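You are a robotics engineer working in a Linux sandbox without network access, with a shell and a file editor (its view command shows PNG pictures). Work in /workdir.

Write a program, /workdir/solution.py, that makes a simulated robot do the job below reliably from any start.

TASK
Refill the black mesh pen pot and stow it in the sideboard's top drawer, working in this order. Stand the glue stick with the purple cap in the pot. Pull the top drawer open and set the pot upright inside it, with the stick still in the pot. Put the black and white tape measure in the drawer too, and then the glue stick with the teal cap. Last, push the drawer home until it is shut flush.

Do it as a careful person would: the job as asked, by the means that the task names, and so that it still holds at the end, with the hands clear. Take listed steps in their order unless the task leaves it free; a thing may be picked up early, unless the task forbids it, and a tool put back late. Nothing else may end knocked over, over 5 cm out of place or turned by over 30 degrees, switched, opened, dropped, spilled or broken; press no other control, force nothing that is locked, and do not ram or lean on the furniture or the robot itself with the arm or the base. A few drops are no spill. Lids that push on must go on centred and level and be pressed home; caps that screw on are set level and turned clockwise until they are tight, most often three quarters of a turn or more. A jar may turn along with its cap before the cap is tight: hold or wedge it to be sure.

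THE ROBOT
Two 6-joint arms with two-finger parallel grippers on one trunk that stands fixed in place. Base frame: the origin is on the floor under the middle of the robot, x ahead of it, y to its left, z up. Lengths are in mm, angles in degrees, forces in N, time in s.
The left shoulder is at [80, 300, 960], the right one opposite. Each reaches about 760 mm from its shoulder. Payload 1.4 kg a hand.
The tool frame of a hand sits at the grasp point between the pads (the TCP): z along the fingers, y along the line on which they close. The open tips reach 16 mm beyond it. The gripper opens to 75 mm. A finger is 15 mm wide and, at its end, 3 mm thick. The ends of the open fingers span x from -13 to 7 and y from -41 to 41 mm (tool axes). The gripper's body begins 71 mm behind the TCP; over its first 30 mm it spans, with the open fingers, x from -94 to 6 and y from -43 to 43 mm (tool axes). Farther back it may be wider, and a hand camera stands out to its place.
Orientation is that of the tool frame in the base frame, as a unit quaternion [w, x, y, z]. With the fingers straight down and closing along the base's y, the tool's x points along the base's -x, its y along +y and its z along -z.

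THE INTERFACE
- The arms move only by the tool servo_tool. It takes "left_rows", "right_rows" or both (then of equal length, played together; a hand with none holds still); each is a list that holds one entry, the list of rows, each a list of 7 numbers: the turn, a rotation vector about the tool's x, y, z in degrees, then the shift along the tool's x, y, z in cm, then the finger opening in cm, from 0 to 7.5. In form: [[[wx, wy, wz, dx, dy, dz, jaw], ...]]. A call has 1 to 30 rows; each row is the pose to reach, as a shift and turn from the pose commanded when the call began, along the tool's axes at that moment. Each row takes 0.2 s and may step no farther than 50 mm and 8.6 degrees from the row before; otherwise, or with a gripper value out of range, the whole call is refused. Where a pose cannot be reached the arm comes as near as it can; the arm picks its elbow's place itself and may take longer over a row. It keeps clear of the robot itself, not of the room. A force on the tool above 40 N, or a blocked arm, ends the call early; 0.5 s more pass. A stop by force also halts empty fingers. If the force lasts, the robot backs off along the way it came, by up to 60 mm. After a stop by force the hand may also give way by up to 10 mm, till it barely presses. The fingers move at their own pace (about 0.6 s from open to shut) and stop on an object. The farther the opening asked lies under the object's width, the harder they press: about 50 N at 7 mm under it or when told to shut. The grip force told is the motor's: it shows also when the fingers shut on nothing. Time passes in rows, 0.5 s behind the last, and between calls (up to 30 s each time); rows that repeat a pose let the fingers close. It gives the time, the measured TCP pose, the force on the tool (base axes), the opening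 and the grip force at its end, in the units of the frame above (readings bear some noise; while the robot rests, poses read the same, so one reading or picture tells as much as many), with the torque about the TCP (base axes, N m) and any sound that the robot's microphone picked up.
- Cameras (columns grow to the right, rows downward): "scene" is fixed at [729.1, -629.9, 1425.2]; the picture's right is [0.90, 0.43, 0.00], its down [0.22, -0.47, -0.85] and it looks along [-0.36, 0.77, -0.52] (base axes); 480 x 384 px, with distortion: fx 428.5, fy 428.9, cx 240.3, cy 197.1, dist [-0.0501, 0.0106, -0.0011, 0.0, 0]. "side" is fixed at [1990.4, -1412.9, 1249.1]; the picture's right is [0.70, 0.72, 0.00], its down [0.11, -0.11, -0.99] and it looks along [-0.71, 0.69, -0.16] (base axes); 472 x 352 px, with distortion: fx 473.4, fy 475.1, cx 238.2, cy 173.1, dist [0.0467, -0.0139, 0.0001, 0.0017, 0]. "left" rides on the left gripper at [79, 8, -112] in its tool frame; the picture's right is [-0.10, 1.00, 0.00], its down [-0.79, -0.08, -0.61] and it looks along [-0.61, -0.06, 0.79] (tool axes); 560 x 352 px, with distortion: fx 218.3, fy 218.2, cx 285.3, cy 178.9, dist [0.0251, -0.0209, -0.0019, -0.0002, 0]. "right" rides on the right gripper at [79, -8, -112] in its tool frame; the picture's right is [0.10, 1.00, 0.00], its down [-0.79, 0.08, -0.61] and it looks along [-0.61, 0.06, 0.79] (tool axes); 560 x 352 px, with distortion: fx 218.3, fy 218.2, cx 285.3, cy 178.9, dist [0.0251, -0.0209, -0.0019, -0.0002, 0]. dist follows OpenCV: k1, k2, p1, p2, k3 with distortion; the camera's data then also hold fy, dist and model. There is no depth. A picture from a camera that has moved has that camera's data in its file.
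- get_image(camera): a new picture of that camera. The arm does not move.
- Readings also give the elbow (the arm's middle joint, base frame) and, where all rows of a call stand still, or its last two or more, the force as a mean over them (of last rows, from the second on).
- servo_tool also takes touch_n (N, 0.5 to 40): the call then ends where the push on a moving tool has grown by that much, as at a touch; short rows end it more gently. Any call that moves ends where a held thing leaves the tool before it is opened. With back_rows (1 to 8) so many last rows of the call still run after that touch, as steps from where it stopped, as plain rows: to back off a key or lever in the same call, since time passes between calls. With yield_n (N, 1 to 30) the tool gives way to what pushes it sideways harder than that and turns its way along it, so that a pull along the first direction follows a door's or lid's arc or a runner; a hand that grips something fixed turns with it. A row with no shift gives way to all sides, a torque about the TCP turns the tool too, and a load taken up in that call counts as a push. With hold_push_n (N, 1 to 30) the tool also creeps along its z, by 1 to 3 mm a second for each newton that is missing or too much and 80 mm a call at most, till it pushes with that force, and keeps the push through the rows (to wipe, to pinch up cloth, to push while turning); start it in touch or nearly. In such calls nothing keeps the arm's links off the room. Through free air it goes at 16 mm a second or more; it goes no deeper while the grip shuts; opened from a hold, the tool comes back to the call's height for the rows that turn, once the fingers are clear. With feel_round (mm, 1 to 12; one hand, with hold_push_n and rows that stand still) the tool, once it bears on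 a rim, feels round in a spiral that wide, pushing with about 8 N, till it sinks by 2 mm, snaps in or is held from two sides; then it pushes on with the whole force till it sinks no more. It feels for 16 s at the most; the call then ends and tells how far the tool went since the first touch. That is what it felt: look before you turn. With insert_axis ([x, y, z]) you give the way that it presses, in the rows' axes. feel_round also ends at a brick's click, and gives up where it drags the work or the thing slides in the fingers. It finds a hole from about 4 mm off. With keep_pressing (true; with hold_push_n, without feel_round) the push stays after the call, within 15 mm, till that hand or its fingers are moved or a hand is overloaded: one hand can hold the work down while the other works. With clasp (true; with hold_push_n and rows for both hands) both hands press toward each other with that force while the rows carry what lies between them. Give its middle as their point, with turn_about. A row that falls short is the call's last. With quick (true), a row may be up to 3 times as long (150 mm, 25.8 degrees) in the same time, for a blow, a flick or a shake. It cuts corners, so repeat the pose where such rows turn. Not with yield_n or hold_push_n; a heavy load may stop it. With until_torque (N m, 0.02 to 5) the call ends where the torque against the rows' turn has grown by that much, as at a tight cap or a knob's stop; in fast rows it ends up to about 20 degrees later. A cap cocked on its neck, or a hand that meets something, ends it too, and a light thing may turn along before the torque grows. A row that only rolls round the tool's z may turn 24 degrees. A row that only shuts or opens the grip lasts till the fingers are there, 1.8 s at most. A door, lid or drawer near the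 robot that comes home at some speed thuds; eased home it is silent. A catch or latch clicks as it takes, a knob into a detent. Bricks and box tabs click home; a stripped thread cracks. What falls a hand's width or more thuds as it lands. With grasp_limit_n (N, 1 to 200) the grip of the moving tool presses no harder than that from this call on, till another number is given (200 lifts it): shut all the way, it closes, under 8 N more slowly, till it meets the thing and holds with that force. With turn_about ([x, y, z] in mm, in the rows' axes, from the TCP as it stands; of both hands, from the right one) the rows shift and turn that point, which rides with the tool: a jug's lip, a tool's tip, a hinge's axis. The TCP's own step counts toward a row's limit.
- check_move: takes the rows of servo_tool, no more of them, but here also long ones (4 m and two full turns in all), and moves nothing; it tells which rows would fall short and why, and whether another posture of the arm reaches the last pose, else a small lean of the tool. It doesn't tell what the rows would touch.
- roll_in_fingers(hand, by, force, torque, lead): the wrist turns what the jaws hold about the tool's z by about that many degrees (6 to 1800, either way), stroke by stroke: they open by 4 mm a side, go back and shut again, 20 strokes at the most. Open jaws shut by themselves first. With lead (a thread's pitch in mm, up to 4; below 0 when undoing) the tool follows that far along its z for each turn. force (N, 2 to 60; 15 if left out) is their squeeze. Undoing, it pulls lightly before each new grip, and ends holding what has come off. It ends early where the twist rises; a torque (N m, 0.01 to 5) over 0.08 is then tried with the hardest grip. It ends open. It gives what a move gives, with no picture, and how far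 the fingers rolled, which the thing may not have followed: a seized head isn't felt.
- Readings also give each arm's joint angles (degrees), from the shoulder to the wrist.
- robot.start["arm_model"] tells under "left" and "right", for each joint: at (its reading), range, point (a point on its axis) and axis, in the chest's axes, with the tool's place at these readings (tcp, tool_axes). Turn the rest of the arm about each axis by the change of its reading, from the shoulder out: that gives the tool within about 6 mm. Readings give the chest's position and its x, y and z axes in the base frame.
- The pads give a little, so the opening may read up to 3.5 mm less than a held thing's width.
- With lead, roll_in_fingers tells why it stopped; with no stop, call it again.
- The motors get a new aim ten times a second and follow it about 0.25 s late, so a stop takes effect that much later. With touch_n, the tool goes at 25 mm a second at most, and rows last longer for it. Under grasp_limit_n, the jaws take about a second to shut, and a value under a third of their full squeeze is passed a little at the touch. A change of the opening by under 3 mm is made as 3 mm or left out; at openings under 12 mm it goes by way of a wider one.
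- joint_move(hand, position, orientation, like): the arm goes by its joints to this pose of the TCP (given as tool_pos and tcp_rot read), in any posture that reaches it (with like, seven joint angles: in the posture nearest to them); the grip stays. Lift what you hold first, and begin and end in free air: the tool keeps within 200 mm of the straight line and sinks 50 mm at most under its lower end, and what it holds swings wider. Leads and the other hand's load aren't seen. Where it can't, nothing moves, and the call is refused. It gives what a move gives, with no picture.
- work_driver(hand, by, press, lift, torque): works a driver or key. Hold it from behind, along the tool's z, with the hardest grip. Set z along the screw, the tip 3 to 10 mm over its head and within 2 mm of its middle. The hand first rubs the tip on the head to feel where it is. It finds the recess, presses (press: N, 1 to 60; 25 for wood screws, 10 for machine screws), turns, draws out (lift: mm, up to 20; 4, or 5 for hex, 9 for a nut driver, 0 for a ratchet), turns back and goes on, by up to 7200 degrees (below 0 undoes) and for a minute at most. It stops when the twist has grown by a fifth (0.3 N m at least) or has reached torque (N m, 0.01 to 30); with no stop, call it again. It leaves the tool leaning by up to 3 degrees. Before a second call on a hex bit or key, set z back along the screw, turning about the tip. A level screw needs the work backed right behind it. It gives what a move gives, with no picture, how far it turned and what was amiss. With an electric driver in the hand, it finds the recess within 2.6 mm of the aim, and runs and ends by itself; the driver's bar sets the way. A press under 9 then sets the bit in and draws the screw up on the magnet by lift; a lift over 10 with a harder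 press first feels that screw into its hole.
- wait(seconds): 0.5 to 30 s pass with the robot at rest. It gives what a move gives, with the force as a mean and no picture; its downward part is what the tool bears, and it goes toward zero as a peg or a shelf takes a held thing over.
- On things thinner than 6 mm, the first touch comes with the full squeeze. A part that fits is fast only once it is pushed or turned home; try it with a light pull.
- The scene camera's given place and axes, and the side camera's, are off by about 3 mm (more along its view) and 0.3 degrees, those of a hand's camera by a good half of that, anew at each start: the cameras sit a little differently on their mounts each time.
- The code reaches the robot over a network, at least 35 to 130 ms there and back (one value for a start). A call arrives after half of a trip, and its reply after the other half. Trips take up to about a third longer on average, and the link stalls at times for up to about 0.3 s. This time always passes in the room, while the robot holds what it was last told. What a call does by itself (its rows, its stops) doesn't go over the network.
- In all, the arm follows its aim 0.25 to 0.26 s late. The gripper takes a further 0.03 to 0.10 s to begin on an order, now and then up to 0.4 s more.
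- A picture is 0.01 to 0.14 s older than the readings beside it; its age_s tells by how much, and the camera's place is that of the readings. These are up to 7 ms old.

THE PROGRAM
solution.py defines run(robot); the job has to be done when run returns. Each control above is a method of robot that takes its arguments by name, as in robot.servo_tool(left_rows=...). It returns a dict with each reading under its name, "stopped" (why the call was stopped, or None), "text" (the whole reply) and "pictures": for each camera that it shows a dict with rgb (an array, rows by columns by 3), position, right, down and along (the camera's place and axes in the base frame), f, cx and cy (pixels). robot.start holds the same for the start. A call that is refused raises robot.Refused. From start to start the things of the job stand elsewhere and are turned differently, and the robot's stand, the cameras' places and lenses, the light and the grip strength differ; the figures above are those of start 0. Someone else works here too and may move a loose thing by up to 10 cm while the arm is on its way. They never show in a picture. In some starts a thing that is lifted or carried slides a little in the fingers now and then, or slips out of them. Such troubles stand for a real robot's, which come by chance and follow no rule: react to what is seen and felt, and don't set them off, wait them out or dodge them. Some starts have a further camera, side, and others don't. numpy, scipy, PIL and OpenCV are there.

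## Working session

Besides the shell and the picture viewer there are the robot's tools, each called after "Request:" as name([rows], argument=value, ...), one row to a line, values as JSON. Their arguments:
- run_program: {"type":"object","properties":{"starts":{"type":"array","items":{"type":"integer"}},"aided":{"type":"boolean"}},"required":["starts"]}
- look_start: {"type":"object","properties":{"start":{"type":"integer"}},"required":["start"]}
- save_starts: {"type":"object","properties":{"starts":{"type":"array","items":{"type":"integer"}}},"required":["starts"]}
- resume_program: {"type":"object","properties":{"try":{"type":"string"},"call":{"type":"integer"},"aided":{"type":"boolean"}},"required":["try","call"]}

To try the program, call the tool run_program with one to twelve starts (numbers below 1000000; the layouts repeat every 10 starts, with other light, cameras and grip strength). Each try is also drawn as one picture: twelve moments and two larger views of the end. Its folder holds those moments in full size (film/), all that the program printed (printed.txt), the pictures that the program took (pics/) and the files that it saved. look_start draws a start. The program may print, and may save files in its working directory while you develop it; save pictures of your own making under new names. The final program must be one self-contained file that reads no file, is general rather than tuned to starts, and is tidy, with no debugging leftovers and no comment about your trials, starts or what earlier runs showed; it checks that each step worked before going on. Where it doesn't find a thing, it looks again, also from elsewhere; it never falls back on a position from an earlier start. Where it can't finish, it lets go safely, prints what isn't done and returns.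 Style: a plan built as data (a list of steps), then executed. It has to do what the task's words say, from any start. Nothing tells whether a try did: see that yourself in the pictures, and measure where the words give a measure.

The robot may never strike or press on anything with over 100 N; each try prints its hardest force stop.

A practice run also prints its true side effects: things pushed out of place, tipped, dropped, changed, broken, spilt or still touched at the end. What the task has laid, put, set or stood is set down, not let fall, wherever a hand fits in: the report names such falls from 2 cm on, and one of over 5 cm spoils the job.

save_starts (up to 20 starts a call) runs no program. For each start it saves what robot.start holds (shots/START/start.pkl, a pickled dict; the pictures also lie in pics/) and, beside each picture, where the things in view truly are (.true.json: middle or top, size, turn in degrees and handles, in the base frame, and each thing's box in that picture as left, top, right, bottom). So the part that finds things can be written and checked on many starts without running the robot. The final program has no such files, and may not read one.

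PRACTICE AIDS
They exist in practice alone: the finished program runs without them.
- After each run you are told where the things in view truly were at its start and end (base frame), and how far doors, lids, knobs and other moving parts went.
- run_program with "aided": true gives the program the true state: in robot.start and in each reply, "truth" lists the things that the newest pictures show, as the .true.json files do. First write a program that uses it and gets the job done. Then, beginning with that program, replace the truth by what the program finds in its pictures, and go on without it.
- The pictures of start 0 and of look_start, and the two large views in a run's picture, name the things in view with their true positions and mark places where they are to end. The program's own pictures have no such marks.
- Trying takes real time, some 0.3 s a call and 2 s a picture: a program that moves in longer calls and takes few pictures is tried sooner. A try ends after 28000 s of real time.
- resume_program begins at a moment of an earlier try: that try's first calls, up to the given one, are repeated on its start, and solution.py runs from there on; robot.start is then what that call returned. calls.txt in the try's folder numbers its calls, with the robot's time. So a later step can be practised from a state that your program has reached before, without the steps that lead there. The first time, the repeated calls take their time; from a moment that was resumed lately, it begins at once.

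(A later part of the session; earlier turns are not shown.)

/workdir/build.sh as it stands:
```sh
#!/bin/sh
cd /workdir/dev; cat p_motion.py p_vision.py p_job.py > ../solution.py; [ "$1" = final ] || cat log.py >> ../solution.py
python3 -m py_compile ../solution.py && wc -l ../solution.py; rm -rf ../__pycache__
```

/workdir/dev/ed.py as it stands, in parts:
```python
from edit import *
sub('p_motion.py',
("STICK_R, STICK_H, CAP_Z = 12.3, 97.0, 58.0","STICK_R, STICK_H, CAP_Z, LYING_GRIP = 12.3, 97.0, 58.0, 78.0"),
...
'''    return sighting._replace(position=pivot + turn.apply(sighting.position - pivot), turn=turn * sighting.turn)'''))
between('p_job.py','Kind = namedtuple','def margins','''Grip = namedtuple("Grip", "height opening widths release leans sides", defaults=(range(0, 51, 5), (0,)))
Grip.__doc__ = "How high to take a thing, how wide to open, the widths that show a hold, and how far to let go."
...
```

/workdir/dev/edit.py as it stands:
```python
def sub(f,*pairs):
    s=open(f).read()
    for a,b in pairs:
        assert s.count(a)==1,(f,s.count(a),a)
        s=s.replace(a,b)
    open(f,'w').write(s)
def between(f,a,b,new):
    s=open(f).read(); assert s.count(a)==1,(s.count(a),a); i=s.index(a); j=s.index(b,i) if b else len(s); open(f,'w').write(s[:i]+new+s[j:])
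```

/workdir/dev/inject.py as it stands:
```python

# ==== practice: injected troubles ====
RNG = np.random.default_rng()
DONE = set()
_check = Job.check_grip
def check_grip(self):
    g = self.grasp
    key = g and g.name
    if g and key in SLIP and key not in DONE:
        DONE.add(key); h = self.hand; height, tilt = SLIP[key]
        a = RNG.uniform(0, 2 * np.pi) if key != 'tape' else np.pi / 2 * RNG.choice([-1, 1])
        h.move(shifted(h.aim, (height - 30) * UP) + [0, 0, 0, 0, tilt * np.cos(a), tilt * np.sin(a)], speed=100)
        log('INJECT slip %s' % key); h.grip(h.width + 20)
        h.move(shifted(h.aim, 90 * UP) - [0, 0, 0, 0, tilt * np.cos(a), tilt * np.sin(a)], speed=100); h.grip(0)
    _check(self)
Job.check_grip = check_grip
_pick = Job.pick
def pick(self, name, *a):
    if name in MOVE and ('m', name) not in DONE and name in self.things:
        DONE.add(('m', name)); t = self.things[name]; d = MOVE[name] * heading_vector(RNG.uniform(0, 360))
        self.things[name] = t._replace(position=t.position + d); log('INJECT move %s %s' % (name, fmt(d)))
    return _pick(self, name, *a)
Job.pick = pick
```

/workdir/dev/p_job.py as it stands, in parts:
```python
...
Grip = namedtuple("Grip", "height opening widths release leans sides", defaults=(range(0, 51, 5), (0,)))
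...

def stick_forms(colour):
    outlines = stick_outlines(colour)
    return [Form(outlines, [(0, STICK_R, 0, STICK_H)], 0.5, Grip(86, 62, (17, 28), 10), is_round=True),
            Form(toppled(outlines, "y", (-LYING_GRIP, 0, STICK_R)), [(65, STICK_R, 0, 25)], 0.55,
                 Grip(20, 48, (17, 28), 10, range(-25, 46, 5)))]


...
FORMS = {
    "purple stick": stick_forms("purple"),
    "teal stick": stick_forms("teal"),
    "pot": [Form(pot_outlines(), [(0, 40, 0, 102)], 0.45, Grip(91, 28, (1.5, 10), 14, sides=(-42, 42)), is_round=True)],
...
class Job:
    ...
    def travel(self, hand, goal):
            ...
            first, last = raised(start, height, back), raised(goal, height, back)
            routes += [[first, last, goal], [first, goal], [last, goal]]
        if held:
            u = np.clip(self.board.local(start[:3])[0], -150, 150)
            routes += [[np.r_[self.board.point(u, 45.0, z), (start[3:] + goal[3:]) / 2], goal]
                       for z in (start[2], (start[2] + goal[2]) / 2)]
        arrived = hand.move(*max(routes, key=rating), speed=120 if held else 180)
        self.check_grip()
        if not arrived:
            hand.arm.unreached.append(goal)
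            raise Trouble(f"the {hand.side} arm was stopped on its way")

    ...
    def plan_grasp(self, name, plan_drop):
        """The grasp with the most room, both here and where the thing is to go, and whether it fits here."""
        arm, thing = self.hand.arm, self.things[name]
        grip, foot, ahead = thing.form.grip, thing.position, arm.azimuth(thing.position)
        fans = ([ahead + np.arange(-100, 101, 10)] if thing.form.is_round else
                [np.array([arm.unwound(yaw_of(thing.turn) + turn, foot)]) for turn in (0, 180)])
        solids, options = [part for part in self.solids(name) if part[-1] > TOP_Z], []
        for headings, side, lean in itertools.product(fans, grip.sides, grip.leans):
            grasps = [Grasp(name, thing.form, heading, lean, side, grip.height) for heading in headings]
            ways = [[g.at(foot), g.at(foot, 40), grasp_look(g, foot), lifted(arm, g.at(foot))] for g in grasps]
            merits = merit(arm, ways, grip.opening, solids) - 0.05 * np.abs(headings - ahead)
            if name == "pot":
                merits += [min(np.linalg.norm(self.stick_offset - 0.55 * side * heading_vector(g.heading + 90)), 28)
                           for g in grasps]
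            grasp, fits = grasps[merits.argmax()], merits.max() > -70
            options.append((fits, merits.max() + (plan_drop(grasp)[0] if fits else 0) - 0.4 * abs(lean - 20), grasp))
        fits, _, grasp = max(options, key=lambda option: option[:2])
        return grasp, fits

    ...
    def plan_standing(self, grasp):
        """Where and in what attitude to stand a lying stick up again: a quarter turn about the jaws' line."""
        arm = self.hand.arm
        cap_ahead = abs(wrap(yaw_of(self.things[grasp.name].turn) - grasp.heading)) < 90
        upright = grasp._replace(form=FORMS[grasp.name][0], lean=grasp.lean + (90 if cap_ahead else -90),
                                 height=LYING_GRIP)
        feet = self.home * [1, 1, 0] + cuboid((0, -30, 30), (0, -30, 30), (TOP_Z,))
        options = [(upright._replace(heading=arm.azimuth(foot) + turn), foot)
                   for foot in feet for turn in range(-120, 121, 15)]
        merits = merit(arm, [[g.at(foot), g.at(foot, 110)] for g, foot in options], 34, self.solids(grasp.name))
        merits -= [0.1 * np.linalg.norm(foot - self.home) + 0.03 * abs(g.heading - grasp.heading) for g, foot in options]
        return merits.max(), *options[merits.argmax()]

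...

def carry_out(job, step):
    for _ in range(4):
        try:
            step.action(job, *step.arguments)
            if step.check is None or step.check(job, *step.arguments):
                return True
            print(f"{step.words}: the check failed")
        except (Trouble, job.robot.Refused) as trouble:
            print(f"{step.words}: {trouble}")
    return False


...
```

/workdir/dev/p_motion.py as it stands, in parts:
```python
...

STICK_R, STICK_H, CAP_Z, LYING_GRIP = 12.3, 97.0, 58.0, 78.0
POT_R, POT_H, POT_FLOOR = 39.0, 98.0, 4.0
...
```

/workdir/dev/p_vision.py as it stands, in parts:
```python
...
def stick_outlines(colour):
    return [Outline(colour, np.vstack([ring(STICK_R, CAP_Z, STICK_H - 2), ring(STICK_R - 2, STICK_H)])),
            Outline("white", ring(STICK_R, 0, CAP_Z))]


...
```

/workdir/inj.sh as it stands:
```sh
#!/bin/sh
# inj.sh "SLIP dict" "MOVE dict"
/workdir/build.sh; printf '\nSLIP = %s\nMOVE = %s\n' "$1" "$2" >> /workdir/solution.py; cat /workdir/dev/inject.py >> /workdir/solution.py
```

Request:
run_program(starts=[0,2,5,7], aided=true)

```text
start 0: the program ran to its end; ended at 477 s after 291 calls; force stops 0; side effects: glue stick was dropped, not set down; glue stick was let fall 5 cm into its place; picture: runs/018_start0/film.png
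truly, at the start (base frame, mm): glue stick middle [565.0, 477.0, 848.0], turned -44.0 degrees; pen pot middle [601.0, 255.0, 849.0], turned 120.0 degrees; top craft sideboard drawer middle [675.0, 180.0, 630.0], slid to 0.0 (shut 0.0, open 308.0); tape measure middle [322.0, 447.0, 833.0], turned -5.0 degrees; glue stick middle [466.0, 487.0, 848.0], turned 131.0 degrees; sponge middle [445.0, 332.0, 816.0]; spray bottle middle [629.0, 516.0, 935.0], turned -45.0 degrees; hot glue stick middle [706.0, 185.0, 818.0], slid to 0.0 (shut 0.0, open 29.0); plywood gift tag middle [714.0, 389.0, 801.0], turned -49.0 degrees; spray bottle trigger middle [603.0, 542.0, 1025.0], turned to -0.0 degrees (shut 0.0, open 20.0); glue gun switch middle [729.0, 159.0, 838.0], slid to 0.0 (shut 0.0, open 10.0); cordless glue gun middle [733.0, 101.0, 818.0], turned -45.0 degrees; glue gun trigger middle [722.0, 114.0, 818.0], slid to -0.0 (shut 0.0, open 10.0); silicone glue mat middle [728.0, 106.0, 801.0], turned -135.0 degrees; plywood gift tag middle [806.0, 297.0, 801.0], turned -135.0 degrees
truly, at the end (base frame, mm): glue stick middle [513.0, -59.0, 627.0], turned -98.0 degrees; pen pot middle [513.0, -58.0, 624.0], turned 115.0 degrees; top craft sideboard drawer middle [488.0, -7.0, 630.0], slid to 263.9 (shut 0.0, open 308.0); top craft sideboard drawer inside top [529.0, 34.0, 576.0], turned -45.0 degrees; tape measure middle [460.0, 33.0, 609.0], turned -65.0 degrees; glue stick middle [411.0, 452.0, 813.0], turned 48.0 degrees; sponge middle [445.0, 332.0, 816.0]; spray bottle trigger middle [603.0, 542.0, 1025.0], turned to -0.0 degrees (shut 0.0, open 20.0); spray bottle middle [629.0, 516.0, 935.0], turned -45.0 degrees
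truly, parts that move: top craft sideboard drawer slides from 0 (shut) to 308 (open) mm: 0 at the start, 0 to 263.9 on the way, 263.9 at the end; hot glue stick slides from 0 (shut) to 29 (open) mm: 0 at the start, 0 to 0 on the way, 0 at the end; spray bottle trigger turns from 0 (shut) to 20 (open) degrees: -0 at the start, -0 to -0 on the way, -0 at the end; glue gun switch slides from 0 (shut) to 10 (open) mm: 0 at the start, 0 to 0 on the way, 0 at the end; glue gun trigger slides from 0 (shut) to 10 (open) mm: -0 at the start, -0 to -0 on the way, -0 at the end; middle craft sideboard drawer slides from 0 (shut) to 308 (open) mm: 0 at the start, 0 to 0 on the way, 0 at the end; left craft sideboard door turns from 0 (shut) to 108 (open) degrees: 0 at the start, 0 to 0 on the way, 0 at the end
stand the purple glue stick in the pot: the purple stick slipped out of the fingers
set the pot in the drawer: the pot slipped out of the fingers
put the tape measure in the drawer: the tape slipped out of the fingers
cannot find the teal stick
put the teal glue stick in the drawer: the check failed
put the teal glue stick in the drawer: the teal stick slipped out of the fingers
put the teal glue stick in the drawer: no room for the teal stick in the drawer
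put the teal glue stick in the drawer: no room for the teal stick in the drawer
Not done: put the teal glue stick in the drawer; push the drawer shut; take the hands clear

start 2: the program ran to its end; ended at 48 s after 31 calls; force stops 0; side effects: none; picture: runs/018_start2/film.png
truly, at the start (base frame, mm): glue stick middle [554.0, 366.0, 848.0], turned 100.0 degrees; pen pot middle [485.0, 286.0, 849.0], turned -142.0 degrees; top craft sideboard drawer middle [604.0, 250.0, 630.0], slid to 0.0 (shut 0.0, open 308.0); tape measure middle [362.0, 511.0, 833.0], turned 62.0 degrees; glue stick middle [342.0, 582.0, 848.0], turned -118.0 degrees; sponge middle [375.0, 403.0, 816.0]; spray bottle trigger middle [533.0, 613.0, 1025.0], turned to -0.0 degrees (shut 0.0, open 20.0); spray bottle middle [559.0, 587.0, 935.0], turned -45.0 degrees; tip of the white bud sprig middle [383.0, -719.0, 726.0], turned to -0.0 degrees (shut 0.0, open 30.0)
truly, at the end (base frame, mm): glue stick middle [489.0, 343.0, 813.0], turned 92.0 degrees; pen pot middle [545.0, 286.0, 849.0], turned -143.0 degrees; top craft sideboard drawer middle [604.0, 250.0, 630.0], slid to 0.0 (shut 0.0, open 308.0); tape measure middle [362.0, 511.0, 833.0], turned 62.0 degrees; glue stick middle [342.0, 582.0, 848.0], turned -118.0 degrees; sponge middle [375.0, 403.0, 816.0]; spray bottle trigger middle [533.0, 613.0, 1025.0], turned to -0.0 degrees (shut 0.0, open 20.0); spray bottle middle [559.0, 587.0, 935.0], turned -45.0 degrees; plywood gift tag middle [643.0, 460.0, 801.0], turned -49.0 degrees
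truly, parts that move: top craft sideboard drawer slides from 0 (shut) to 308 (open) mm: 0 at the start, 0 to 0 on the way, 0 at the end; spray bottle trigger turns from 0 (shut) to 20 (open) degrees: -0 at the start, -0 to -0 on the way, -0 at the end; tip of the white bud sprig turns from 0 (shut) to 30 (open) degrees: -0 at the start, -0 to -0 on the way, -0 at the end; hot glue stick slides from 0 (shut) to 29 (open) mm: 0 at the start, 0 to 0 on the way, 0 at the end; glue gun switch slides from 0 (shut) to 10 (open) mm: 0 at the start, 0 to 0 on the way, 0 at the end; glue gun trigger slides from 0 (shut) to 10 (open) mm: -0 at the start, -0 to -0 on the way, -0 at the end
stand the purple glue stick in the pot: the purple stick slipped out of the fingers
stand the purple glue stick in the pot: the left arm was stopped on its way
stand the purple glue stick in the pot: the left arm was stopped on its way
stand the purple glue stick in the pot: no way for the fingers to get at the purple stick
Not done: stand the purple glue stick in the pot; pull the top drawer open; set the pot in the drawer; put the tape measure in the drawer; put the teal glue stick in the drawer; push the drawer shut; take the hands clear

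start 5: the program ran to its end; ended at 438 s after 293 calls; force stops 0; side effects: none; picture: runs/018_start5/film.png
truly, at the start (base frame, mm): glue stick middle [482.0, 421.0, 848.0], turned -102.0 degrees; pen pot middle [527.0, 244.0, 849.0], turned -132.0 degrees; top craft sideboard drawer middle [639.0, 215.0, 630.0], slid to 0.0 (shut 0.0, open 308.0); tape measure middle [396.0, 527.0, 833.0], turned 91.0 degrees; glue stick middle [525.0, 371.0, 848.0], turned 1.0 degrees; sponge middle [410.0, 368.0, 816.0]; spray bottle trigger middle [568.0, 577.0, 1025.0], turned to -0.0 degrees (shut 0.0, open 20.0); spray bottle middle [594.0, 552.0, 935.0], turned -45.0 degrees
truly, at the end (base frame, mm): glue stick middle [504.0, -39.0, 628.0], turned -42.0 degrees; pen pot middle [490.0, -29.0, 624.0], turned -163.0 degrees; top craft sideboard drawer middle [463.0, 39.0, 630.0], slid to 249.1 (shut 0.0, open 308.0); top craft sideboard drawer inside top [504.0, 79.0, 576.0], turned -45.0 degrees; tape measure middle [443.0, 62.0, 591.0], turned -61.0 degrees; glue stick middle [516.0, 459.0, 813.0], turned 27.0 degrees; sponge middle [409.0, 367.0, 816.0]; spray bottle trigger middle [568.0, 577.0, 1025.0], turned to -0.0 degrees (shut 0.0, open 20.0); spray bottle middle [594.0, 552.0, 935.0], turned -45.0 degrees
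truly, parts that move: top craft sideboard drawer slides from 0 (shut) to 308 (open) mm: 0 at the start, 0 to 249.1 on the way, 249.1 at the end; spray bottle trigger turns from 0 (shut) to 20 (open) degrees: -0 at the start, -0 to -0 on the way, -0 at the end; hot glue stick slides from 0 (shut) to 29 (open) mm: 0 at the start, 0 to 0 on the way, 0 at the end; glue gun switch slides from 0 (shut) to 10 (open) mm: 0 at the start, 0 to 0 on the way, 0 at the end; glue gun trigger slides from 0 (shut) to 10 (open) mm: -0 at the start, -0 to -0 on the way, -0 at the end; middle craft sideboard drawer slides from 0 (shut) to 308 (open) mm: 0 at the start, 0 to 0 on the way, 0 at the end; left craft sideboard door turns from 0 (shut) to 108 (open) degrees: 0 at the start, 0 to 0 on the way, 0 at the end
stand the purple glue stick in the pot: the purple stick slipped out of the fingers
set the pot in the drawer: the pot slipped out of the fingers
put the tape measure in the drawer: the tape slipped out of the fingers
put the teal glue stick in the drawer: the teal stick slipped out of the fingers
put the teal glue stick in the drawer: no way for the fingers to get at the teal stick
put the teal glue stick in the drawer: no room for the teal stick in the drawer
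put the teal glue stick in the drawer: no room for the teal stick in the drawer
Not done: put the teal glue stick in the drawer; push the drawer shut; take the hands clear

start 7: the program ran to its end; ended at 52 s after 34 calls; force stops 0; side effects: none; picture: runs/018_start7/film.png
truly, at the start (base frame, mm): glue stick middle [528.0, 493.0, 848.0], turned -143.0 degrees; pen pot middle [602.0, 397.0, 849.0], turned -37.0 degrees; top craft sideboard drawer middle [675.0, 250.0, 630.0], slid to 0.0 (shut 0.0, open 308.0); tape measure middle [274.0, 526.0, 833.0], turned -75.0 degrees; glue stick middle [411.0, 554.0, 848.0], turned 87.0 degrees; sponge middle [445.0, 403.0, 816.0]; spray bottle trigger middle [603.0, 613.0, 1025.0], turned to -0.0 degrees (shut 0.0, open 20.0); spray bottle middle [629.0, 587.0, 935.0], turned -45.0 degrees
truly, at the end (base frame, mm): glue stick middle [445.0, 515.0, 813.0], turned -106.0 degrees; pen pot middle [602.0, 397.0, 849.0], turned -37.0 degrees; top craft sideboard drawer middle [675.0, 250.0, 630.0], slid to 0.0 (shut 0.0, open 308.0); tape measure middle [274.0, 526.0, 833.0], turned -75.0 degrees; glue stick middle [411.0, 554.0, 848.0], turned 87.0 degrees; sponge middle [445.0, 403.0, 816.0]; spray bottle trigger middle [603.0, 613.0, 1025.0], turned to -0.0 degrees (shut 0.0, open 20.0); spray bottle middle [629.0, 587.0, 935.0], turned -45.0 degrees
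truly, parts that move: top craft sideboard drawer slides from 0 (shut) to 308 (open) mm: 0 at the start, 0 to 0 on the way, 0 at the end; spray bottle trigger turns from 0 (shut) to 20 (open) degrees: -0 at the start, -0 to -0 on the way, -0 at the end; hot glue stick slides from 0 (shut) to 29 (open) mm: 0 at the start, 0 to 0 on the way, 0 at the end; glue gun switch slides from 0 (shut) to 10 (open) mm: 0 at the start, 0 to 0 on the way, 0 at the end; glue gun trigger slides from 0 (shut) to 10 (open) mm: -0 at the start, -0 to -0 on the way, -0 at the end
stand the purple glue stick in the pot: the purple stick slipped out of the fingers
stand the purple glue stick in the pot: no way for the fingers to get at the purple stick
stand the purple glue stick in the pot: no way for the fingers to get at the purple stick
stand the purple glue stick in the pot: no way for the fingers to get at the purple stick
Not done: stand the purple glue stick in the pot; pull the top drawer open; set the pot in the drawer; put the tape measure in the drawer; put the teal glue stick in the drawer; push the drawer shut; take the hands clear
```

```bash
cd /workdir && for s in 2 7; do grep -a -v '   T ' runs/018_start$s/log.txt | cut -c1-250 | awk '/TROUBLE the purple stick slipped/{f=1} f' | grep -v 'travel (right'| head -32; done; grep -a -v '   T ' runs/018_start0/log.txt | cut -c1-200 | awk '/=== stow \(teal/{f=1} f' | grep -v 'travel (right'| head -24;
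```

```text
 !! TROUBLE the purple stick slipped out of the fingers
=== fill_pot (purple stick)
> pick (purple stick,.)
 > seek (purple stick)
  > travel (left,[270.0 390.0 1040.0 20.0 20.0 0.0])
   joint_move
   l #24 t36 aim [270.0 390.0 1040.0 20.0 20.0 0.0] err [0.6 -1.0 -16.3] F [-2.1 -1.1 -3.9] w0.0  stopped in row 12 (left hand): the arm was blocked; the commanded pose is now the measured one RESYNC
   !! TROUBLE the left arm was stopped on its way
=== fill_pot (purple stick)
> pick (purple stick,.)
 > seek (purple stick)
  > travel (left,[270.0 390.0 1040.0 20.0 20.0 0.0])
   l #25 t37 aim [270.0 390.0 1040.0 20.0 20.0 0.0] err [-3.5 -2.0 -6.2] F [-3.0 -3.1 -4.8] w0.0  
  snap 7 scene
  < spot (purple stick,.,[5.0 638.6 800.0 9.2 642.8 800.0]) True S(lying [452.3 347.4 799.8] yaw-176 tilt0 q0.87) raw S([452.3 347.4 799.8] yaw-176 tilt0 q0.87) droop [2.3 -5.8 -0.8]
 < plan_grasp (purple stick,.) ((purple stick,form,4.0,40,0,20),False) 
 > travel (left,[265.2 334.4 949.8 4.0 40.0 0.0])
  joint_move
  l #28 t40 aim [265.2 334.4 949.8 4.0 40.0 0.0] err [6.2 0.1 10.5] F [0.1 -0.1 -0.8] w48.3  OUT OF REACH RESYNC
  !! TROUBLE the left arm was stopped on its way
=== fill_pot (purple stick)
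> pick (purple stick,.)
 < plan_grasp (purple stick,.) ((purple stick,form,4.0,20,0,20),False) 
 > travel (left,[375.0 342.0 949.8 4.0 20.0 0.0])
  l #29 t44 aim [375.0 342.0 949.8 4.0 20.0 0.0] err [4.0 0.3 -0.1] F [4.2 1.9 0.7] w48.3  
 > look_over (purple stick)
  snap 8 left
  < spot (purple stick,.,[312.3 207.4 800.0 312.3 212.4 800.0]) True S(lying [460.1 328.8 783.1] yaw-179 tilt0 q0.86) raw S([463.3 329.1 784.7] yaw-179 tilt1 q0.86) droop [2.3 -5.8 -0.8]
  < spot (pot,.,[352.4 120.0 800.0 352.4 125.0 800.0]) False S([492.4 260.0 801.4] yaw-44 tilt0 q0.95) raw S([539.1 273.5 796.8] yaw-168 tilt3 q0.50) droop [2.3 -5.8 -0.8]
  < spot (tape,.,[226.4 349.6 800.0 226.4 354.6 800.0]) False S([366.4 489.6 800.2] yaw60 tilt0 q0.92) raw S([359.7 499.0 791.4] yaw62 tilt0 q0.66) droop [2.3 -5.8 -0.8]
  < spot (teal stick,.,[204.6 421.0 800.0 204.6 426.0 800.0]) False S([344.6 561.0 799.9] yaw-71 tilt0 q0.67) raw S([324.9 493.0 811.8] yaw172 tilt0 q0.25) droop [2.3 -5.8 -0.8]
 < look_over  True 
 !! TROUBLE the purple stick slipped out of the fingers
=== fill_pot (purple stick)
> pick (purple stick,.)
 > seek (purple stick)
  > travel (left,[270.0 390.0 1040.0 20.0 20.0 0.0])
   l #26 t40 aim [270.0 390.0 1040.0 20.0 20.0 0.0] err [1.2 0.5 0.4] F [1.2 0.2 0.4] w0.0  
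  snap 8 scene
  < spot (purple stick,.,[82.7 638.1 800.0 86.9 642.4 800.0]) True S(lying [406.4 524.7 800.1] yaw166 tilt0 q0.66) raw S([406.4 524.7 800.1] yaw166 tilt0 q0.66) droop [0.5 -1.2 -0.4]
 < plan_grasp (purple stick,.) ((purple stick,form,-14.2,15,0,20),False) 
 > travel (left,[349.3 539.1 950.1 -14.2 15.0 0.0])
  l #28 t43 aim [349.3 539.1 950.1 -14.2 15.0 0.0] err [-0.9 1.0 3.3] F [-2.5 -3.7 -1.3] w47.6  
 > look_over (purple stick)
  snap 9 left
  < spot (purple stick,.,[266.4 384.7 800.0 266.4 389.7 800.0]) True S(lying [420.9 531.2 797.7] yaw164 tilt0 q0.76) raw S([425.4 530.3 799.9] yaw164 tilt2 q0.76) droop [0.5 -1.2 -0.4]
  < spot (teal stick,.,[300.1 428.2 800.0 300.1 433.2 800.0]) False S([440.1 568.2 800.0] yaw-75 tilt0 q0.86) raw S([413.8 561.8 806.8] yaw156 tilt2 q0.65) droop [0.5 -1.2 -0.4]
  < spot (tape,.,[158.3 400.7 800.0 158.3 405.7 800.0]) False S([298.3 540.7 800.0] yaw-66 tilt0 q0.97) raw S([272.4 530.3 811.9] yaw-60 tilt3 q0.44) droop [0.5 -1.2 -0.4]
  < spot (pot,.,[491.9 271.0 800.0 491.9 276.0 800.0]) False S([631.9 411.0 800.3] yaw-66 tilt0 q0.99) raw S([614.1 406.1 807.1] yaw175 tilt2 q0.51) droop [0.5 -1.2 -0.4]
 < look_over  True 
 < plan_grasp (purple stick,.) ((purple stick,form,-15.7,15,0,20),False) 
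 !! TROUBLE no way for the fingers to get at the purple stick
=== fill_pot (purple stick)
> pick (purple stick,.)
 < plan_grasp (purple stick,.) ((purple stick,form,-15.7,15,0,20),False) 
 > travel (left,[364.3 547.1 947.7 -15.7 15.0 0.0])
  l #30 t46 aim [364.3 547.1 947.7 -15.7 15.0 0.0] err [-1.8 1.4 2.9] F [-4.1 -4.6 -1.0] w47.6  
 > look_over (purple stick)
  snap 10 left
  < spot (purple stick,.,[280.9 391.2 800.0 280.9 396.2 800.0]) True S(lying [421.3 529.4 797.8] yaw164 tilt0 q0.73) raw S([425.4 527.8 799.7] yaw164 tilt2 q0.73) droop [0.5 -1.2 -0.4]
  < spot (teal stick,.,[300.5 426.3 800.0 300.5 431.3 800.0]) True S([421.8 555.9 797.8] yaw165 tilt0 q0.71) raw S([420.2 558.4 797.4] yaw165 tilt1 q0.71) droop [1.0 -1.8 -0.6]
  < spot (tape,.,[158.6 398.8 800.0 158.6 403.8 800.0]) False S([298.6 538.8 800.0] yaw-66 tilt0 q0.97) raw S([433.1 552.0 784.6] yaw176 tilt0 q0.32) droop [1.0 -1.8 -0.6]
  < spot (pot,.,[492.3 269.1 800.0 492.3 274.1 800.0]) False S([632.3 409.1 800.3] yaw-66 tilt0 q0.99) raw S([620.9 398.8 807.2] yaw172 tilt2 q0.46) droop [1.0 -1.8 -0.6]
 < look_over  True 
=== stow (teal stick,(-55,115))
> pick (teal stick,.)
 < plan_grasp (teal stick,.) ((teal stick,form,24.4,20,0,86),True) 
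 > travel (left,[436.9 470.7 946.8 24.4 20.0 0.0])
  l #223 t370 aim [436.9 470.7 946.8 24.4 20.0 0.0] err [-2.4 -1.9 -0.1] F [-3.7 -1.4 -0.9] w61.9  
 > look_over (teal stick)
  snap 43 left
  < spot (teal stick,.,[320.5 341.4 800.0 320.5 346.4 800.0]) False S([460.5 481.4 796.8] yaw-147 tilt0 q0.77) raw S([373.9 461.1 782.4] yaw-149 tilt0 q0.31) droop [2.7 -0.3 0.4]
  > seek (teal stick)
   > travel (left,[270.0 390.0 1040.0 20.0 20.0 0.0])
    l #225 t372 aim [270.0 390.0 1040.0 20.0 20.0 0.0] err [1.2 1.7 0.0] F [2.2 0.5 0.7] w61.9  
   snap 44 scene
   < spot (teal stick,.,[79.4 570.5 800.0 83.6 574.8 800.0]) False None raw S([871.1 -156.8 800.0] yaw-65 tilt0 q0.24) droop [2.7 -0.3 0.4]
   > travel (left,[380.1 392.2 1030.0 16.1 15.0 0.0])
    l #227 t375 aim [380.1 392.2 1030.0 16.1 15.0 0.0] err [-2.1 0.8 0.5] F [-3.1 -0.7 -2.0] w61.9  
   snap 45 left
   < spot (teal stick,.,[79.4 570.5 800.0 83.6 574.8 800.0]) False None raw S([710.5 207.7 800.0] yaw-170 tilt0 q0.32) droop [2.7 -0.3 0.4]
   > travel (left,[526.8 236.3 1030.0 -7.8 25.0 0.0])
    l #229 t378 aim [526.8 236.3 1030.0 -7.8 25.0 0.0] err [-1.2 0.9 1.5] F [-6.8 1.0 -4.0] w61.9  
   snap 46 left
   < spot (teal stick,.,[79.4 570.5 800.0 83.6 574.8 800.0]) False None raw S([779.3 77.0 788.4] yaw163 tilt0 q0.30) droop [2.7 -0.3 0.4]
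   > travel (left,[240.4 512.5 1030.0 49.7 15.0 0.0])
    l #231 t382 aim [240.4 512.5 1030.0 49.7 15.0 0.0] err [-1.3 -1.1 -0.5] F [-0.1 -1.5 -1.0] w61.9  
   snap 47 left
```

```bash
cd /workdir/dev && cat > /tmp/e.py <<'EOF'
from edit import *
f='p_job.py'
sub(f,('''def stick_forms(colour):
    outlines = stick_outlines(colour)
''','''def stick_forms(colour, taken_at):
    """A stick as it stands, and as it lies, to be taken so far from its base."""
    outlines = stick_outlines(colour)
'''),
('''(-LYING_GRIP, 0, STICK_R)), [(65, STICK_R, 0, 25)], 0.55,
                 Grip(20, 48,''','''(-taken_at, 0, STICK_R)), [(taken_at - STICK_R, STICK_R, 0, 25)], 0.55,
                 Grip(20, 44,'''),
('stick_forms("purple")','stick_forms("purple", CAP_GRIP)'),('stick_forms("teal")','stick_forms("teal", STICK_H / 2)'),
('height=LYING_GRIP)','height=CAP_GRIP)'),
('merits.max() > -70','merits.max() > -85'),
('''        if not arrived:
''','''        if not arrived and np.abs((hand.aim - goal) * [1, 1, 1, 3, 3, 3]).max() > 20:
'''),
('''def carry_out(job, step):
    for _ in range(4):''','''def carry_out(job, step):
    for _ in range(6):'''),
)
sub('p_motion.py',('LYING_GRIP','CAP_GRIP'))
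EOF
PYTHONPATH=. python3 /tmp/e.py; cd ..; ./inj.sh "{'tape':(70,20),'teal stick':(70,20)}" "{}"
```

```text
1378 ../solution.py
```

Request:
run_program(starts=[1,3,4,6,8,9], aided=true)

```text
start 1: the program ran to its end; ended at 329 s after 201 calls; force stops 0; side effects: none; picture: runs/019_start1/film.png
truly, at the start (base frame, mm): glue stick middle [596.0, 360.0, 848.0], turned 125.0 degrees; pen pot middle [489.0, 289.0, 849.0], turned -114.0 degrees; top craft sideboard drawer middle [639.0, 215.0, 630.0], slid to 0.0 (shut 0.0, open 308.0); tape measure middle [313.0, 517.0, 833.0], turned 53.0 degrees; glue stick middle [408.0, 554.0, 848.0], turned -158.0 degrees; sponge middle [410.0, 368.0, 816.0]; spray bottle trigger middle [568.0, 577.0, 1025.0], turned to -0.0 degrees (shut 0.0, open 20.0); spray bottle middle [594.0, 552.0, 935.0], turned -45.0 degrees
truly, at the end (base frame, mm): glue stick middle [510.0, -27.0, 628.0], turned 42.0 degrees; pen pot middle [504.0, -29.0, 624.0], turned 160.0 degrees; top craft sideboard drawer middle [461.0, 36.0, 630.0], slid to 252.6 (shut 0.0, open 308.0); top craft sideboard drawer inside top [501.0, 77.0, 576.0], turned -45.0 degrees; tape measure middle [454.0, 57.0, 592.0], turned -68.0 degrees; glue stick middle [442.0, 562.0, 812.0], turned -131.0 degrees; sponge middle [410.0, 368.0, 816.0]; spray bottle trigger middle [568.0, 577.0, 1025.0], turned to -0.0 degrees (shut 0.0, open 20.0); spray bottle middle [594.0, 552.0, 935.0], turned -45.0 degrees
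truly, parts that move: top craft sideboard drawer slides from 0 (shut) to 308 (open) mm: 0 at the start, 0 to 252.6 on the way, 252.6 at the end; spray bottle trigger turns from 0 (shut) to 20 (open) degrees: -0 at the start, -0 to -0 on the way, -0 at the end; hot glue stick slides from 0 (shut) to 29 (open) mm: 0 at the start, 0 to 0 on the way, 0 at the end; glue gun switch slides from 0 (shut) to 10 (open) mm: 0 at the start, 0 to 0 on the way, 0 at the end; glue gun trigger slides from 0 (shut) to 10 (open) mm: -0 at the start, -0 to -0 on the way, -0 at the end; middle craft sideboard drawer slides from 0 (shut) to 308 (open) mm: 0 at the start, 0 to 0 on the way, 0 at the end; craft scale tare button slides from 0 (shut) to 2 (open) mm: -0 at the start, -0 to -0 on the way, -0 at the end; left craft sideboard door turns from 0 (shut) to 108 (open) degrees: 0 at the start, 0 to 0 on the way, 0 at the end
put the tape measure in the drawer: the tape slipped out of the fingers
put the teal glue stick in the drawer: the teal stick slipped out of the fingers
put the teal glue stick in the drawer: no room for the teal stick in the drawer
put the teal glue stick in the drawer: no room for the teal stick in the drawer
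put the teal glue stick in the drawer: no room for the teal stick in the drawer
put the teal glue stick in the drawer: no room for the teal stick in the drawer
put the teal glue stick in the drawer: no room for the teal stick in the drawer
Not done: put the teal glue stick in the drawer; push the drawer shut; take the hands clear

start 3: the program ran to its end; ended at 213 s after 140 calls; force stops 0; side effects: none; picture: runs/019_start3/film.png
truly, at the start (base frame, mm): glue stick middle [506.0, 390.0, 848.0], turned -155.0 degrees; pen pot middle [526.0, 212.0, 849.0], turned 141.0 degrees; top craft sideboard drawer middle [675.0, 180.0, 630.0], slid to 0.0 (shut 0.0, open 308.0); tape measure middle [271.0, 517.0, 833.0], turned -173.0 degrees; glue stick middle [492.0, 498.0, 848.0], turned -178.0 degrees; sponge middle [445.0, 332.0, 816.0]; spray bottle trigger middle [603.0, 542.0, 1025.0], turned to -0.0 degrees (shut 0.0, open 20.0); spray bottle middle [629.0, 516.0, 935.0], turned -45.0 degrees
truly, at the end (base frame, mm): glue stick middle [467.0, -14.0, 628.0], turned 152.0 degrees; pen pot middle [470.0, -19.0, 624.0], turned 112.0 degrees; top craft sideboard drawer middle [489.0, -6.0, 630.0], slid to 261.8 (shut 0.0, open 308.0); top craft sideboard drawer inside top [530.0, 35.0, 576.0], turned -45.0 degrees; tape measure middle [248.0, 501.0, 833.0], turned 154.0 degrees; glue stick middle [492.0, 498.0, 848.0], turned -178.0 degrees; sponge middle [445.0, 332.0, 816.0]; spray bottle trigger middle [603.0, 542.0, 1025.0], turned to -0.0 degrees (shut 0.0, open 20.0); spray bottle middle [629.0, 516.0, 935.0], turned -45.0 degrees
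truly, parts that move: top craft sideboard drawer slides from 0 (shut) to 308 (open) mm: 0 at the start, 0 to 261.8 on the way, 261.8 at the end; spray bottle trigger turns from 0 (shut) to 20 (open) degrees: -0 at the start, -0 to -0 on the way, -0 at the end; hot glue stick slides from 0 (shut) to 29 (open) mm: 0 at the start, 0 to 0 on the way, 0 at the end; glue gun switch slides from 0 (shut) to 10 (open) mm: 0 at the start, 0 to 0 on the way, 0 at the end; glue gun trigger slides from 0 (shut) to 10 (open) mm: -0 at the start, -0 to -0 on the way, -0 at the end; middle craft sideboard drawer slides from 0 (shut) to 308 (open) mm: 0 at the start, 0 to 0 on the way, 0 at the end; left craft sideboard door turns from 0 (shut) to 108 (open) degrees: 0 at the start, 0 to 0 on the way, 0 at the end
put the tape measure in the drawer: the tape slipped out of the fingers
put the tape measure in the drawer: no room for the tape in the drawer
put the tape measure in the drawer: no room for the tape in the drawer
put the tape measure in the drawer: no room for the tape in the drawer
put the tape measure in the drawer: no room for the tape in the drawer
put the tape measure in the drawer: no room for the tape in the drawer
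Not done: put the tape measure in the drawer; put the teal glue stick in the drawer; push the drawer shut; take the hands clear

start 4: the program ran to its end; ended at 234 s after 157 calls; force stops 0; side effects: none; picture: runs/019_start4/film.png
truly, at the start (base frame, mm): glue stick middle [636.0, 395.0, 848.0], turned -59.0 degrees; pen pot middle [531.0, 166.0, 849.0], turned -38.0 degrees; top craft sideboard drawer middle [675.0, 180.0, 630.0], slid to 0.0 (shut 0.0, open 308.0); tape measure middle [373.0, 480.0, 833.0], turned 158.0 degrees; glue stick middle [521.0, 411.0, 848.0], turned 175.0 degrees; sponge middle [445.0, 332.0, 816.0]; spray bottle trigger middle [603.0, 542.0, 1025.0], turned to -0.0 degrees (shut 0.0, open 20.0); spray bottle middle [629.0, 516.0, 935.0], turned -45.0 degrees
truly, at the end (base frame, mm): glue stick middle [521.0, 9.0, 628.0], turned -132.0 degrees; pen pot middle [527.0, 1.0, 624.0], turned -68.0 degrees; top craft sideboard drawer middle [497.0, 2.0, 630.0], slid to 251.7 (shut 0.0, open 308.0); top craft sideboard drawer inside top [537.0, 42.0, 576.0], turned -45.0 degrees; tape measure middle [391.0, 529.0, 816.0], turned 157.0 degrees; glue stick middle [521.0, 411.0, 848.0], turned 175.0 degrees; sponge middle [445.0, 332.0, 816.0]; spray bottle trigger middle [603.0, 542.0, 1025.0], turned to -0.0 degrees (shut 0.0, open 20.0); spray bottle middle [629.0, 516.0, 935.0], turned -45.0 degrees
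truly, parts that move: top craft sideboard drawer slides from 0 (shut) to 308 (open) mm: 0 at the start, 0 to 251.7 on the way, 251.7 at the end; spray bottle trigger turns from 0 (shut) to 20 (open) degrees: -0 at the start, -0 to -0 on the way, -0 at the end; hot glue stick slides from 0 (shut) to 29 (open) mm: 0 at the start, 0 to 0 on the way, 0 at the end; glue gun switch slides from 0 (shut) to 10 (open) mm: 0 at the start, 0 to 0 on the way, 0 at the end; glue gun trigger slides from 0 (shut) to 10 (open) mm: -0 at the start, -0 to -0 on the way, -0 at the end; middle craft sideboard drawer slides from 0 (shut) to 308 (open) mm: 0 at the start, 0 to 0 on the way, 0 at the end; left craft sideboard door turns from 0 (shut) to 108 (open) degrees: 0 at the start, 0 to 0 on the way, 0 at the end
put the tape measure in the drawer: the tape slipped out of the fingers
put the tape measure in the drawer: no room for the tape in the drawer
put the tape measure in the drawer: no room for the tape in the drawer
put the tape measure in the drawer: no room for the tape in the drawer
put the tape measure in the drawer: no room for the tape in the drawer
put the tape measure in the drawer: no room for the tape in the drawer
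Not done: put the tape measure in the drawer; put the teal glue stick in the drawer; push the drawer shut; take the hands clear

start 6: the program ran to its end; ended at 576 s after 287 calls; force stops 1, the hardest at 40 N; side effects: tape measure on the floor; picture: runs/019_start6/film.png
truly, at the start (base frame, mm): glue stick middle [418.0, 499.0, 848.0], turned 66.0 degrees; pen pot middle [469.0, 291.0, 849.0], turned -142.0 degrees; top craft sideboard drawer middle [604.0, 250.0, 630.0], slid to 0.0 (shut 0.0, open 308.0); tape measure middle [210.0, 543.0, 833.0], turned -162.0 degrees; glue stick middle [377.0, 573.0, 848.0], turned -82.0 degrees; sponge middle [375.0, 403.0, 816.0]; spray bottle trigger middle [533.0, 613.0, 1025.0], turned to -0.0 degrees (shut 0.0, open 20.0); spray bottle middle [559.0, 587.0, 935.0], turned -45.0 degrees
truly, at the end (base frame, mm): glue stick middle [631.0, 190.0, 628.0], turned 95.0 degrees; pen pot middle [634.0, 186.0, 624.0], turned -142.0 degrees; top craft sideboard drawer middle [604.0, 250.0, 630.0], slid to -0.0 (shut 0.0, open 308.0); tape measure middle [253.0, 172.0, 16.0], turned -80.0 degrees; glue stick middle [584.0, 309.0, 588.0], turned -90.0 degrees; sponge middle [375.0, 403.0, 816.0]; spray bottle trigger middle [533.0, 613.0, 1025.0], turned to -0.0 degrees (shut 0.0, open 20.0); spray bottle middle [559.0, 587.0, 935.0], turned -45.0 degrees; plywood gift tag middle [643.0, 460.0, 801.0], turned -49.0 degrees
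truly, parts that move: top craft sideboard drawer slides from 0 (shut) to 308 (open) mm: 0 at the start, 0 to 262.3 on the way, -0 at the end; spray bottle trigger turns from 0 (shut) to 20 (open) degrees: -0 at the start, -0 to -0 on the way, -0 at the end; glue gun trigger slides from 0 (shut) to 10 (open) mm: -0 at the start, -0 to -0 on the way, -0 at the end; glue gun switch slides from 0 (shut) to 10 (open) mm: 0 at the start, 0 to 0 on the way, 0 at the end; hot glue stick slides from 0 (shut) to 29 (open) mm: 0 at the start, 0 to 0 on the way, 0 at the end; craft scale tare button slides from 0 (shut) to 2 (open) mm: -0 at the start, -0 to -0 on the way, -0 at the end; middle craft sideboard drawer slides from 0 (shut) to 308 (open) mm: 0 at the start, 0 to 0 on the way, 0 at the end; left craft sideboard door turns from 0 (shut) to 108 (open) degrees: 0 at the start, 0 to 0 on the way, 0 at the end
put the tape measure in the drawer: the tape slipped out of the fingers
put the tape measure in the drawer: the tape slipped out of the fingers
cannot find the tape
put the tape measure in the drawer: the check failed
cannot find the tape
put the tape measure in the drawer: the check failed
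cannot find the tape
put the tape measure in the drawer: the check failed
cannot find the tape
put the teal glue stick in the drawer: the teal stick slipped out of the fingers

start 8: the program ran to its end; ended at 321 s after 200 calls; force stops 0; side effects: none; picture: runs/019_start8/film.png
truly, at the start (base frame, mm): glue stick middle [450.0, 302.0, 848.0], turned 121.0 degrees; pen pot middle [542.0, 224.0, 849.0], turned 46.0 degrees; top craft sideboard drawer middle [639.0, 215.0, 630.0], slid to 0.0 (shut 0.0, open 308.0); tape measure middle [230.0, 545.0, 833.0], turned -92.0 degrees; glue stick middle [363.0, 474.0, 848.0], turned 101.0 degrees; sponge middle [410.0, 368.0, 816.0]; spray bottle trigger middle [568.0, 577.0, 1025.0], turned to -0.0 degrees (shut 0.0, open 20.0); spray bottle middle [594.0, 552.0, 935.0], turned -45.0 degrees
truly, at the end (base frame, mm): glue stick middle [479.0, -1.0, 628.0], turned 75.0 degrees; pen pot middle [479.0, -6.0, 624.0], turned 7.0 degrees; top craft sideboard drawer middle [466.0, 42.0, 630.0], slid to 244.8 (shut 0.0, open 308.0); top craft sideboard drawer inside top [507.0, 83.0, 576.0], turned -45.0 degrees; tape measure middle [445.0, 90.0, 609.0], turned 124.0 degrees; glue stick middle [306.0, 517.0, 813.0], turned 56.0 degrees; sponge middle [410.0, 368.0, 816.0]; spray bottle trigger middle [568.0, 577.0, 1025.0], turned to -0.0 degrees (shut 0.0, open 20.0); spray bottle middle [594.0, 552.0, 935.0], turned -45.0 degrees
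truly, parts that move: top craft sideboard drawer slides from 0 (shut) to 308 (open) mm: 0 at the start, 0 to 244.8 on the way, 244.8 at the end; spray bottle trigger turns from 0 (shut) to 20 (open) degrees: -0 at the start, -0 to -0 on the way, -0 at the end; hot glue stick slides from 0 (shut) to 29 (open) mm: 0 at the start, 0 to 0 on the way, 0 at the end; glue gun switch slides from 0 (shut) to 10 (open) mm: 0 at the start, 0 to 0 on the way, 0 at the end; glue gun trigger slides from 0 (shut) to 10 (open) mm: -0 at the start, -0 to -0 on the way, -0 at the end; middle craft sideboard drawer slides from 0 (shut) to 308 (open) mm: 0 at the start, 0 to 0 on the way, 0 at the end; craft scale tare button slides from 0 (shut) to 2 (open) mm: -0 at the start, -0 to -0 on the way, -0 at the end; left craft sideboard door turns from 0 (shut) to 108 (open) degrees: 0 at the start, 0 to 0 on the way, 0 at the end
put the tape measure in the drawer: the tape slipped out of the fingers
put the teal glue stick in the drawer: the teal stick slipped out of the fingers
put the teal glue stick in the drawer: no room for the teal stick in the drawer
put the teal glue stick in the drawer: no room for the teal stick in the drawer
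put the teal glue stick in the drawer: no room for the teal stick in the drawer
put the teal glue stick in the drawer: no room for the teal stick in the drawer
put the teal glue stick in the drawer: no room for the teal stick in the drawer
Not done: put the teal glue stick in the drawer; push the drawer shut; take the hands clear

start 9: the program ran to its end; ended at 335 s after 220 calls; force stops 0; side effects: none; picture: runs/019_start9/film.png
truly, at the start (base frame, mm): glue stick middle [440.0, 457.0, 848.0], turned -62.0 degrees; pen pot middle [563.0, 206.0, 849.0], turned 41.0 degrees; top craft sideboard drawer middle [675.0, 180.0, 630.0], slid to 0.0 (shut 0.0, open 308.0); tape measure middle [277.0, 507.0, 833.0], turned 55.0 degrees; glue stick middle [366.0, 469.0, 848.0], turned -103.0 degrees; sponge middle [445.0, 332.0, 816.0]; spray bottle trigger middle [603.0, 542.0, 1025.0], turned to -0.0 degrees (shut 0.0, open 20.0); spray bottle middle [629.0, 516.0, 935.0], turned -45.0 degrees
truly, at the end (base frame, mm): glue stick middle [548.0, -47.0, 628.0], turned -154.0 degrees; pen pot middle [551.0, -51.0, 624.0], turned -26.0 degrees; top craft sideboard drawer middle [499.0, 4.0, 630.0], slid to 248.5 (shut 0.0, open 308.0); top craft sideboard drawer inside top [540.0, 45.0, 576.0], turned -45.0 degrees; tape measure middle [490.0, 27.0, 592.0], turned -48.0 degrees; glue stick middle [385.0, 513.0, 813.0], turned -128.0 degrees; sponge middle [445.0, 332.0, 816.0]; spray bottle trigger middle [603.0, 542.0, 1025.0], turned to -0.0 degrees (shut 0.0, open 20.0); spray bottle middle [629.0, 516.0, 935.0], turned -45.0 degrees
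truly, parts that move: top craft sideboard drawer slides from 0 (shut) to 308 (open) mm: 0 at the start, 0 to 248.5 on the way, 248.5 at the end; spray bottle trigger turns from 0 (shut) to 20 (open) degrees: -0 at the start, -0 to -0 on the way, -0 at the end; hot glue stick slides from 0 (shut) to 29 (open) mm: 0 at the start, 0 to 0 on the way, 0 at the end; glue gun switch slides from 0 (shut) to 10 (open) mm: 0 at the start, 0 to 0 on the way, 0 at the end; glue gun trigger slides from 0 (shut) to 10 (open) mm: -0 at the start, -0 to -0 on the way, -0 at the end; middle craft sideboard drawer slides from 0 (shut) to 308 (open) mm: 0 at the start, 0 to 0 on the way, 0 at the end; craft scale tare button slides from 0 (shut) to 2 (open) mm: -0 at the start, -0 to -0 on the way, -0 at the end; left craft sideboard door turns from 0 (shut) to 108 (open) degrees: 0 at the start, 0 to 0 on the way, 0 at the end
put the tape measure in the drawer: the tape slipped out of the fingers
put the teal glue stick in the drawer: the teal stick slipped out of the fingers
put the teal glue stick in the drawer: no room for the teal stick in the drawer
put the teal glue stick in the drawer: no room for the teal stick in the drawer
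put the teal glue stick in the drawer: no room for the teal stick in the drawer
put the teal glue stick in the drawer: no room for the teal stick in the drawer
put the teal glue stick in the drawer: no room for the teal stick in the drawer
Not done: put the teal glue stick in the drawer; push the drawer shut; take the hands clear
```

```bash
cd /workdir && for s in 3 4 1; do grep -a -v '   T ' runs/019_start$s/log.txt | cut -c1-200 | grep 'plan_grasp\|=== \(stow\|drawer_open\)\|set_down\|TROUBLE' | head -30 | awk '/drawer_open ->/{f=1} f' | head -24; echo; done
```

```text
=== drawer_open -> True board ([566.2 71.1 0.0],-44.7,262.1)
=== stow (pot,(70,135))
 < plan_grasp (pot,.) ((pot,form,-10.4,20,42,91),True) 
 < plan_grasp (pot,.) ((pot,form,-10.1,20,42,91),True) 
> set_down ((pot,form,-37.9,20,39.0,89.2),[466.2 -15.7 576.0])
=== stow -> None board ([566.2 71.1 0.0],-44.7,262.1)
=== stowed (pot,(70,135))
=== stowed -> True board ([566.2 71.1 0.0],-44.7,262.1)
=== stow (tape,(-40,185))
 < plan_grasp (tape,.) ((tape,form,7.6,20,0,46),True) 
 < plan_grasp (tape,.) ((tape,form,9.3,20,0,46),True) 
 !! TROUBLE the tape slipped out of the fingers
=== stow (tape,(-40,185))
 < plan_grasp (tape,.) ((tape,form,3.2,20,0,46),True) 
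 < plan_grasp (tape,.) ((tape,form,1.7,20,0,46),True) 
=== stow (tape,(-40,185))
=== stow (tape,(-40,185))
=== stow (tape,(-40,185))
=== stow (tape,(-40,185))
> set_down ((tape,form,-28.6,20,0.0,48.0),[248.6 498.5 803.3])

=== drawer_open -> True board ([571.9 73.9 0.0],-44.7,266.9)
=== stow (pot,(70,135))
 < plan_grasp (pot,.) ((pot,form,-16.3,25,-42,91),True) 
 < plan_grasp (pot,.) ((pot,form,-16.4,25,-42,91),True) 
> set_down ((pot,form,-48.3,25,-39.0,98.0),[514.4 1.5 576.0])
=== stow -> None board ([571.9 73.9 0.0],-44.7,266.9)
=== stowed (pot,(70,135))
=== stowed -> True board ([571.9 73.9 0.0],-44.7,266.9)
=== stow (tape,(-40,185))
 < plan_grasp (tape,.) ((tape,form,-20.9,5,0,46),True) 
 < plan_grasp (tape,.) ((tape,form,-20.5,15,0,46),True) 
 !! TROUBLE the tape slipped out of the fingers
=== stow (tape,(-40,185))
 < plan_grasp (tape,.) ((tape,form,-46.8,20,0,22),True) 
 < plan_grasp (tape,.) ((tape,form,-48.3,20,0,22),True) 
=== stow (tape,(-40,185))
=== stow (tape,(-40,185))
=== stow (tape,(-40,185))
=== stow (tape,(-40,185))
> set_down ((tape,form,-22.2,20,0.0,29.8),[391.0 534.6 806.7])

=== drawer_open -> True board ([529.9 109.8 0.0],-45.1,251.1)
=== stow (pot,(70,135))
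 < plan_grasp (pot,.) ((pot,form,-0.7,25,42,91),True) 
 < plan_grasp (pot,.) ((pot,form,49.3,25,42,91),True) 
> set_down ((pot,form,-36.9,25,39.0,87.3),[493.5 -25.3 576.0])
=== stow -> None board ([529.9 109.8 0.0],-45.1,251.1)
=== stowed (pot,(70,135))
=== stowed -> True board ([529.9 109.8 0.0],-45.1,251.1)
=== stow (tape,(-40,185))
 < plan_grasp (tape,.) ((tape,form,50.8,20,0,46),True) 
 < plan_grasp (tape,.) ((tape,form,52.9,15,0,46),True) 
 !! TROUBLE the tape slipped out of the fingers
=== stow (tape,(-40,185))
 < plan_grasp (tape,.) ((tape,form,46.8,20,0,22),True) 
 < plan_grasp (tape,.) ((tape,form,49.3,20,0,22),True) 
 < plan_grasp (tape,.) ((tape,form,49.3,20,0,22),True) 
 < plan_grasp (tape,.) ((tape,form,47.4,20,0,22),True) 
 < plan_grasp (tape,.) ((tape,form,55.1,25,0,22),True) 
> set_down ((tape,form,-61.3,25,0.0,23.1),[444.2 66.8 576.0])
=== stow -> None board ([529.9 109.8 0.0],-45.1,251.1)
=== stowed (tape,(-40,185))
=== stowed -> True board ([529.9 109.8 0.0],-45.1,251.1)
=== stow (teal stick,(-55,115))
 < plan_grasp (teal stick,.) ((teal stick,form,36.1,20,0,86),True) 
```

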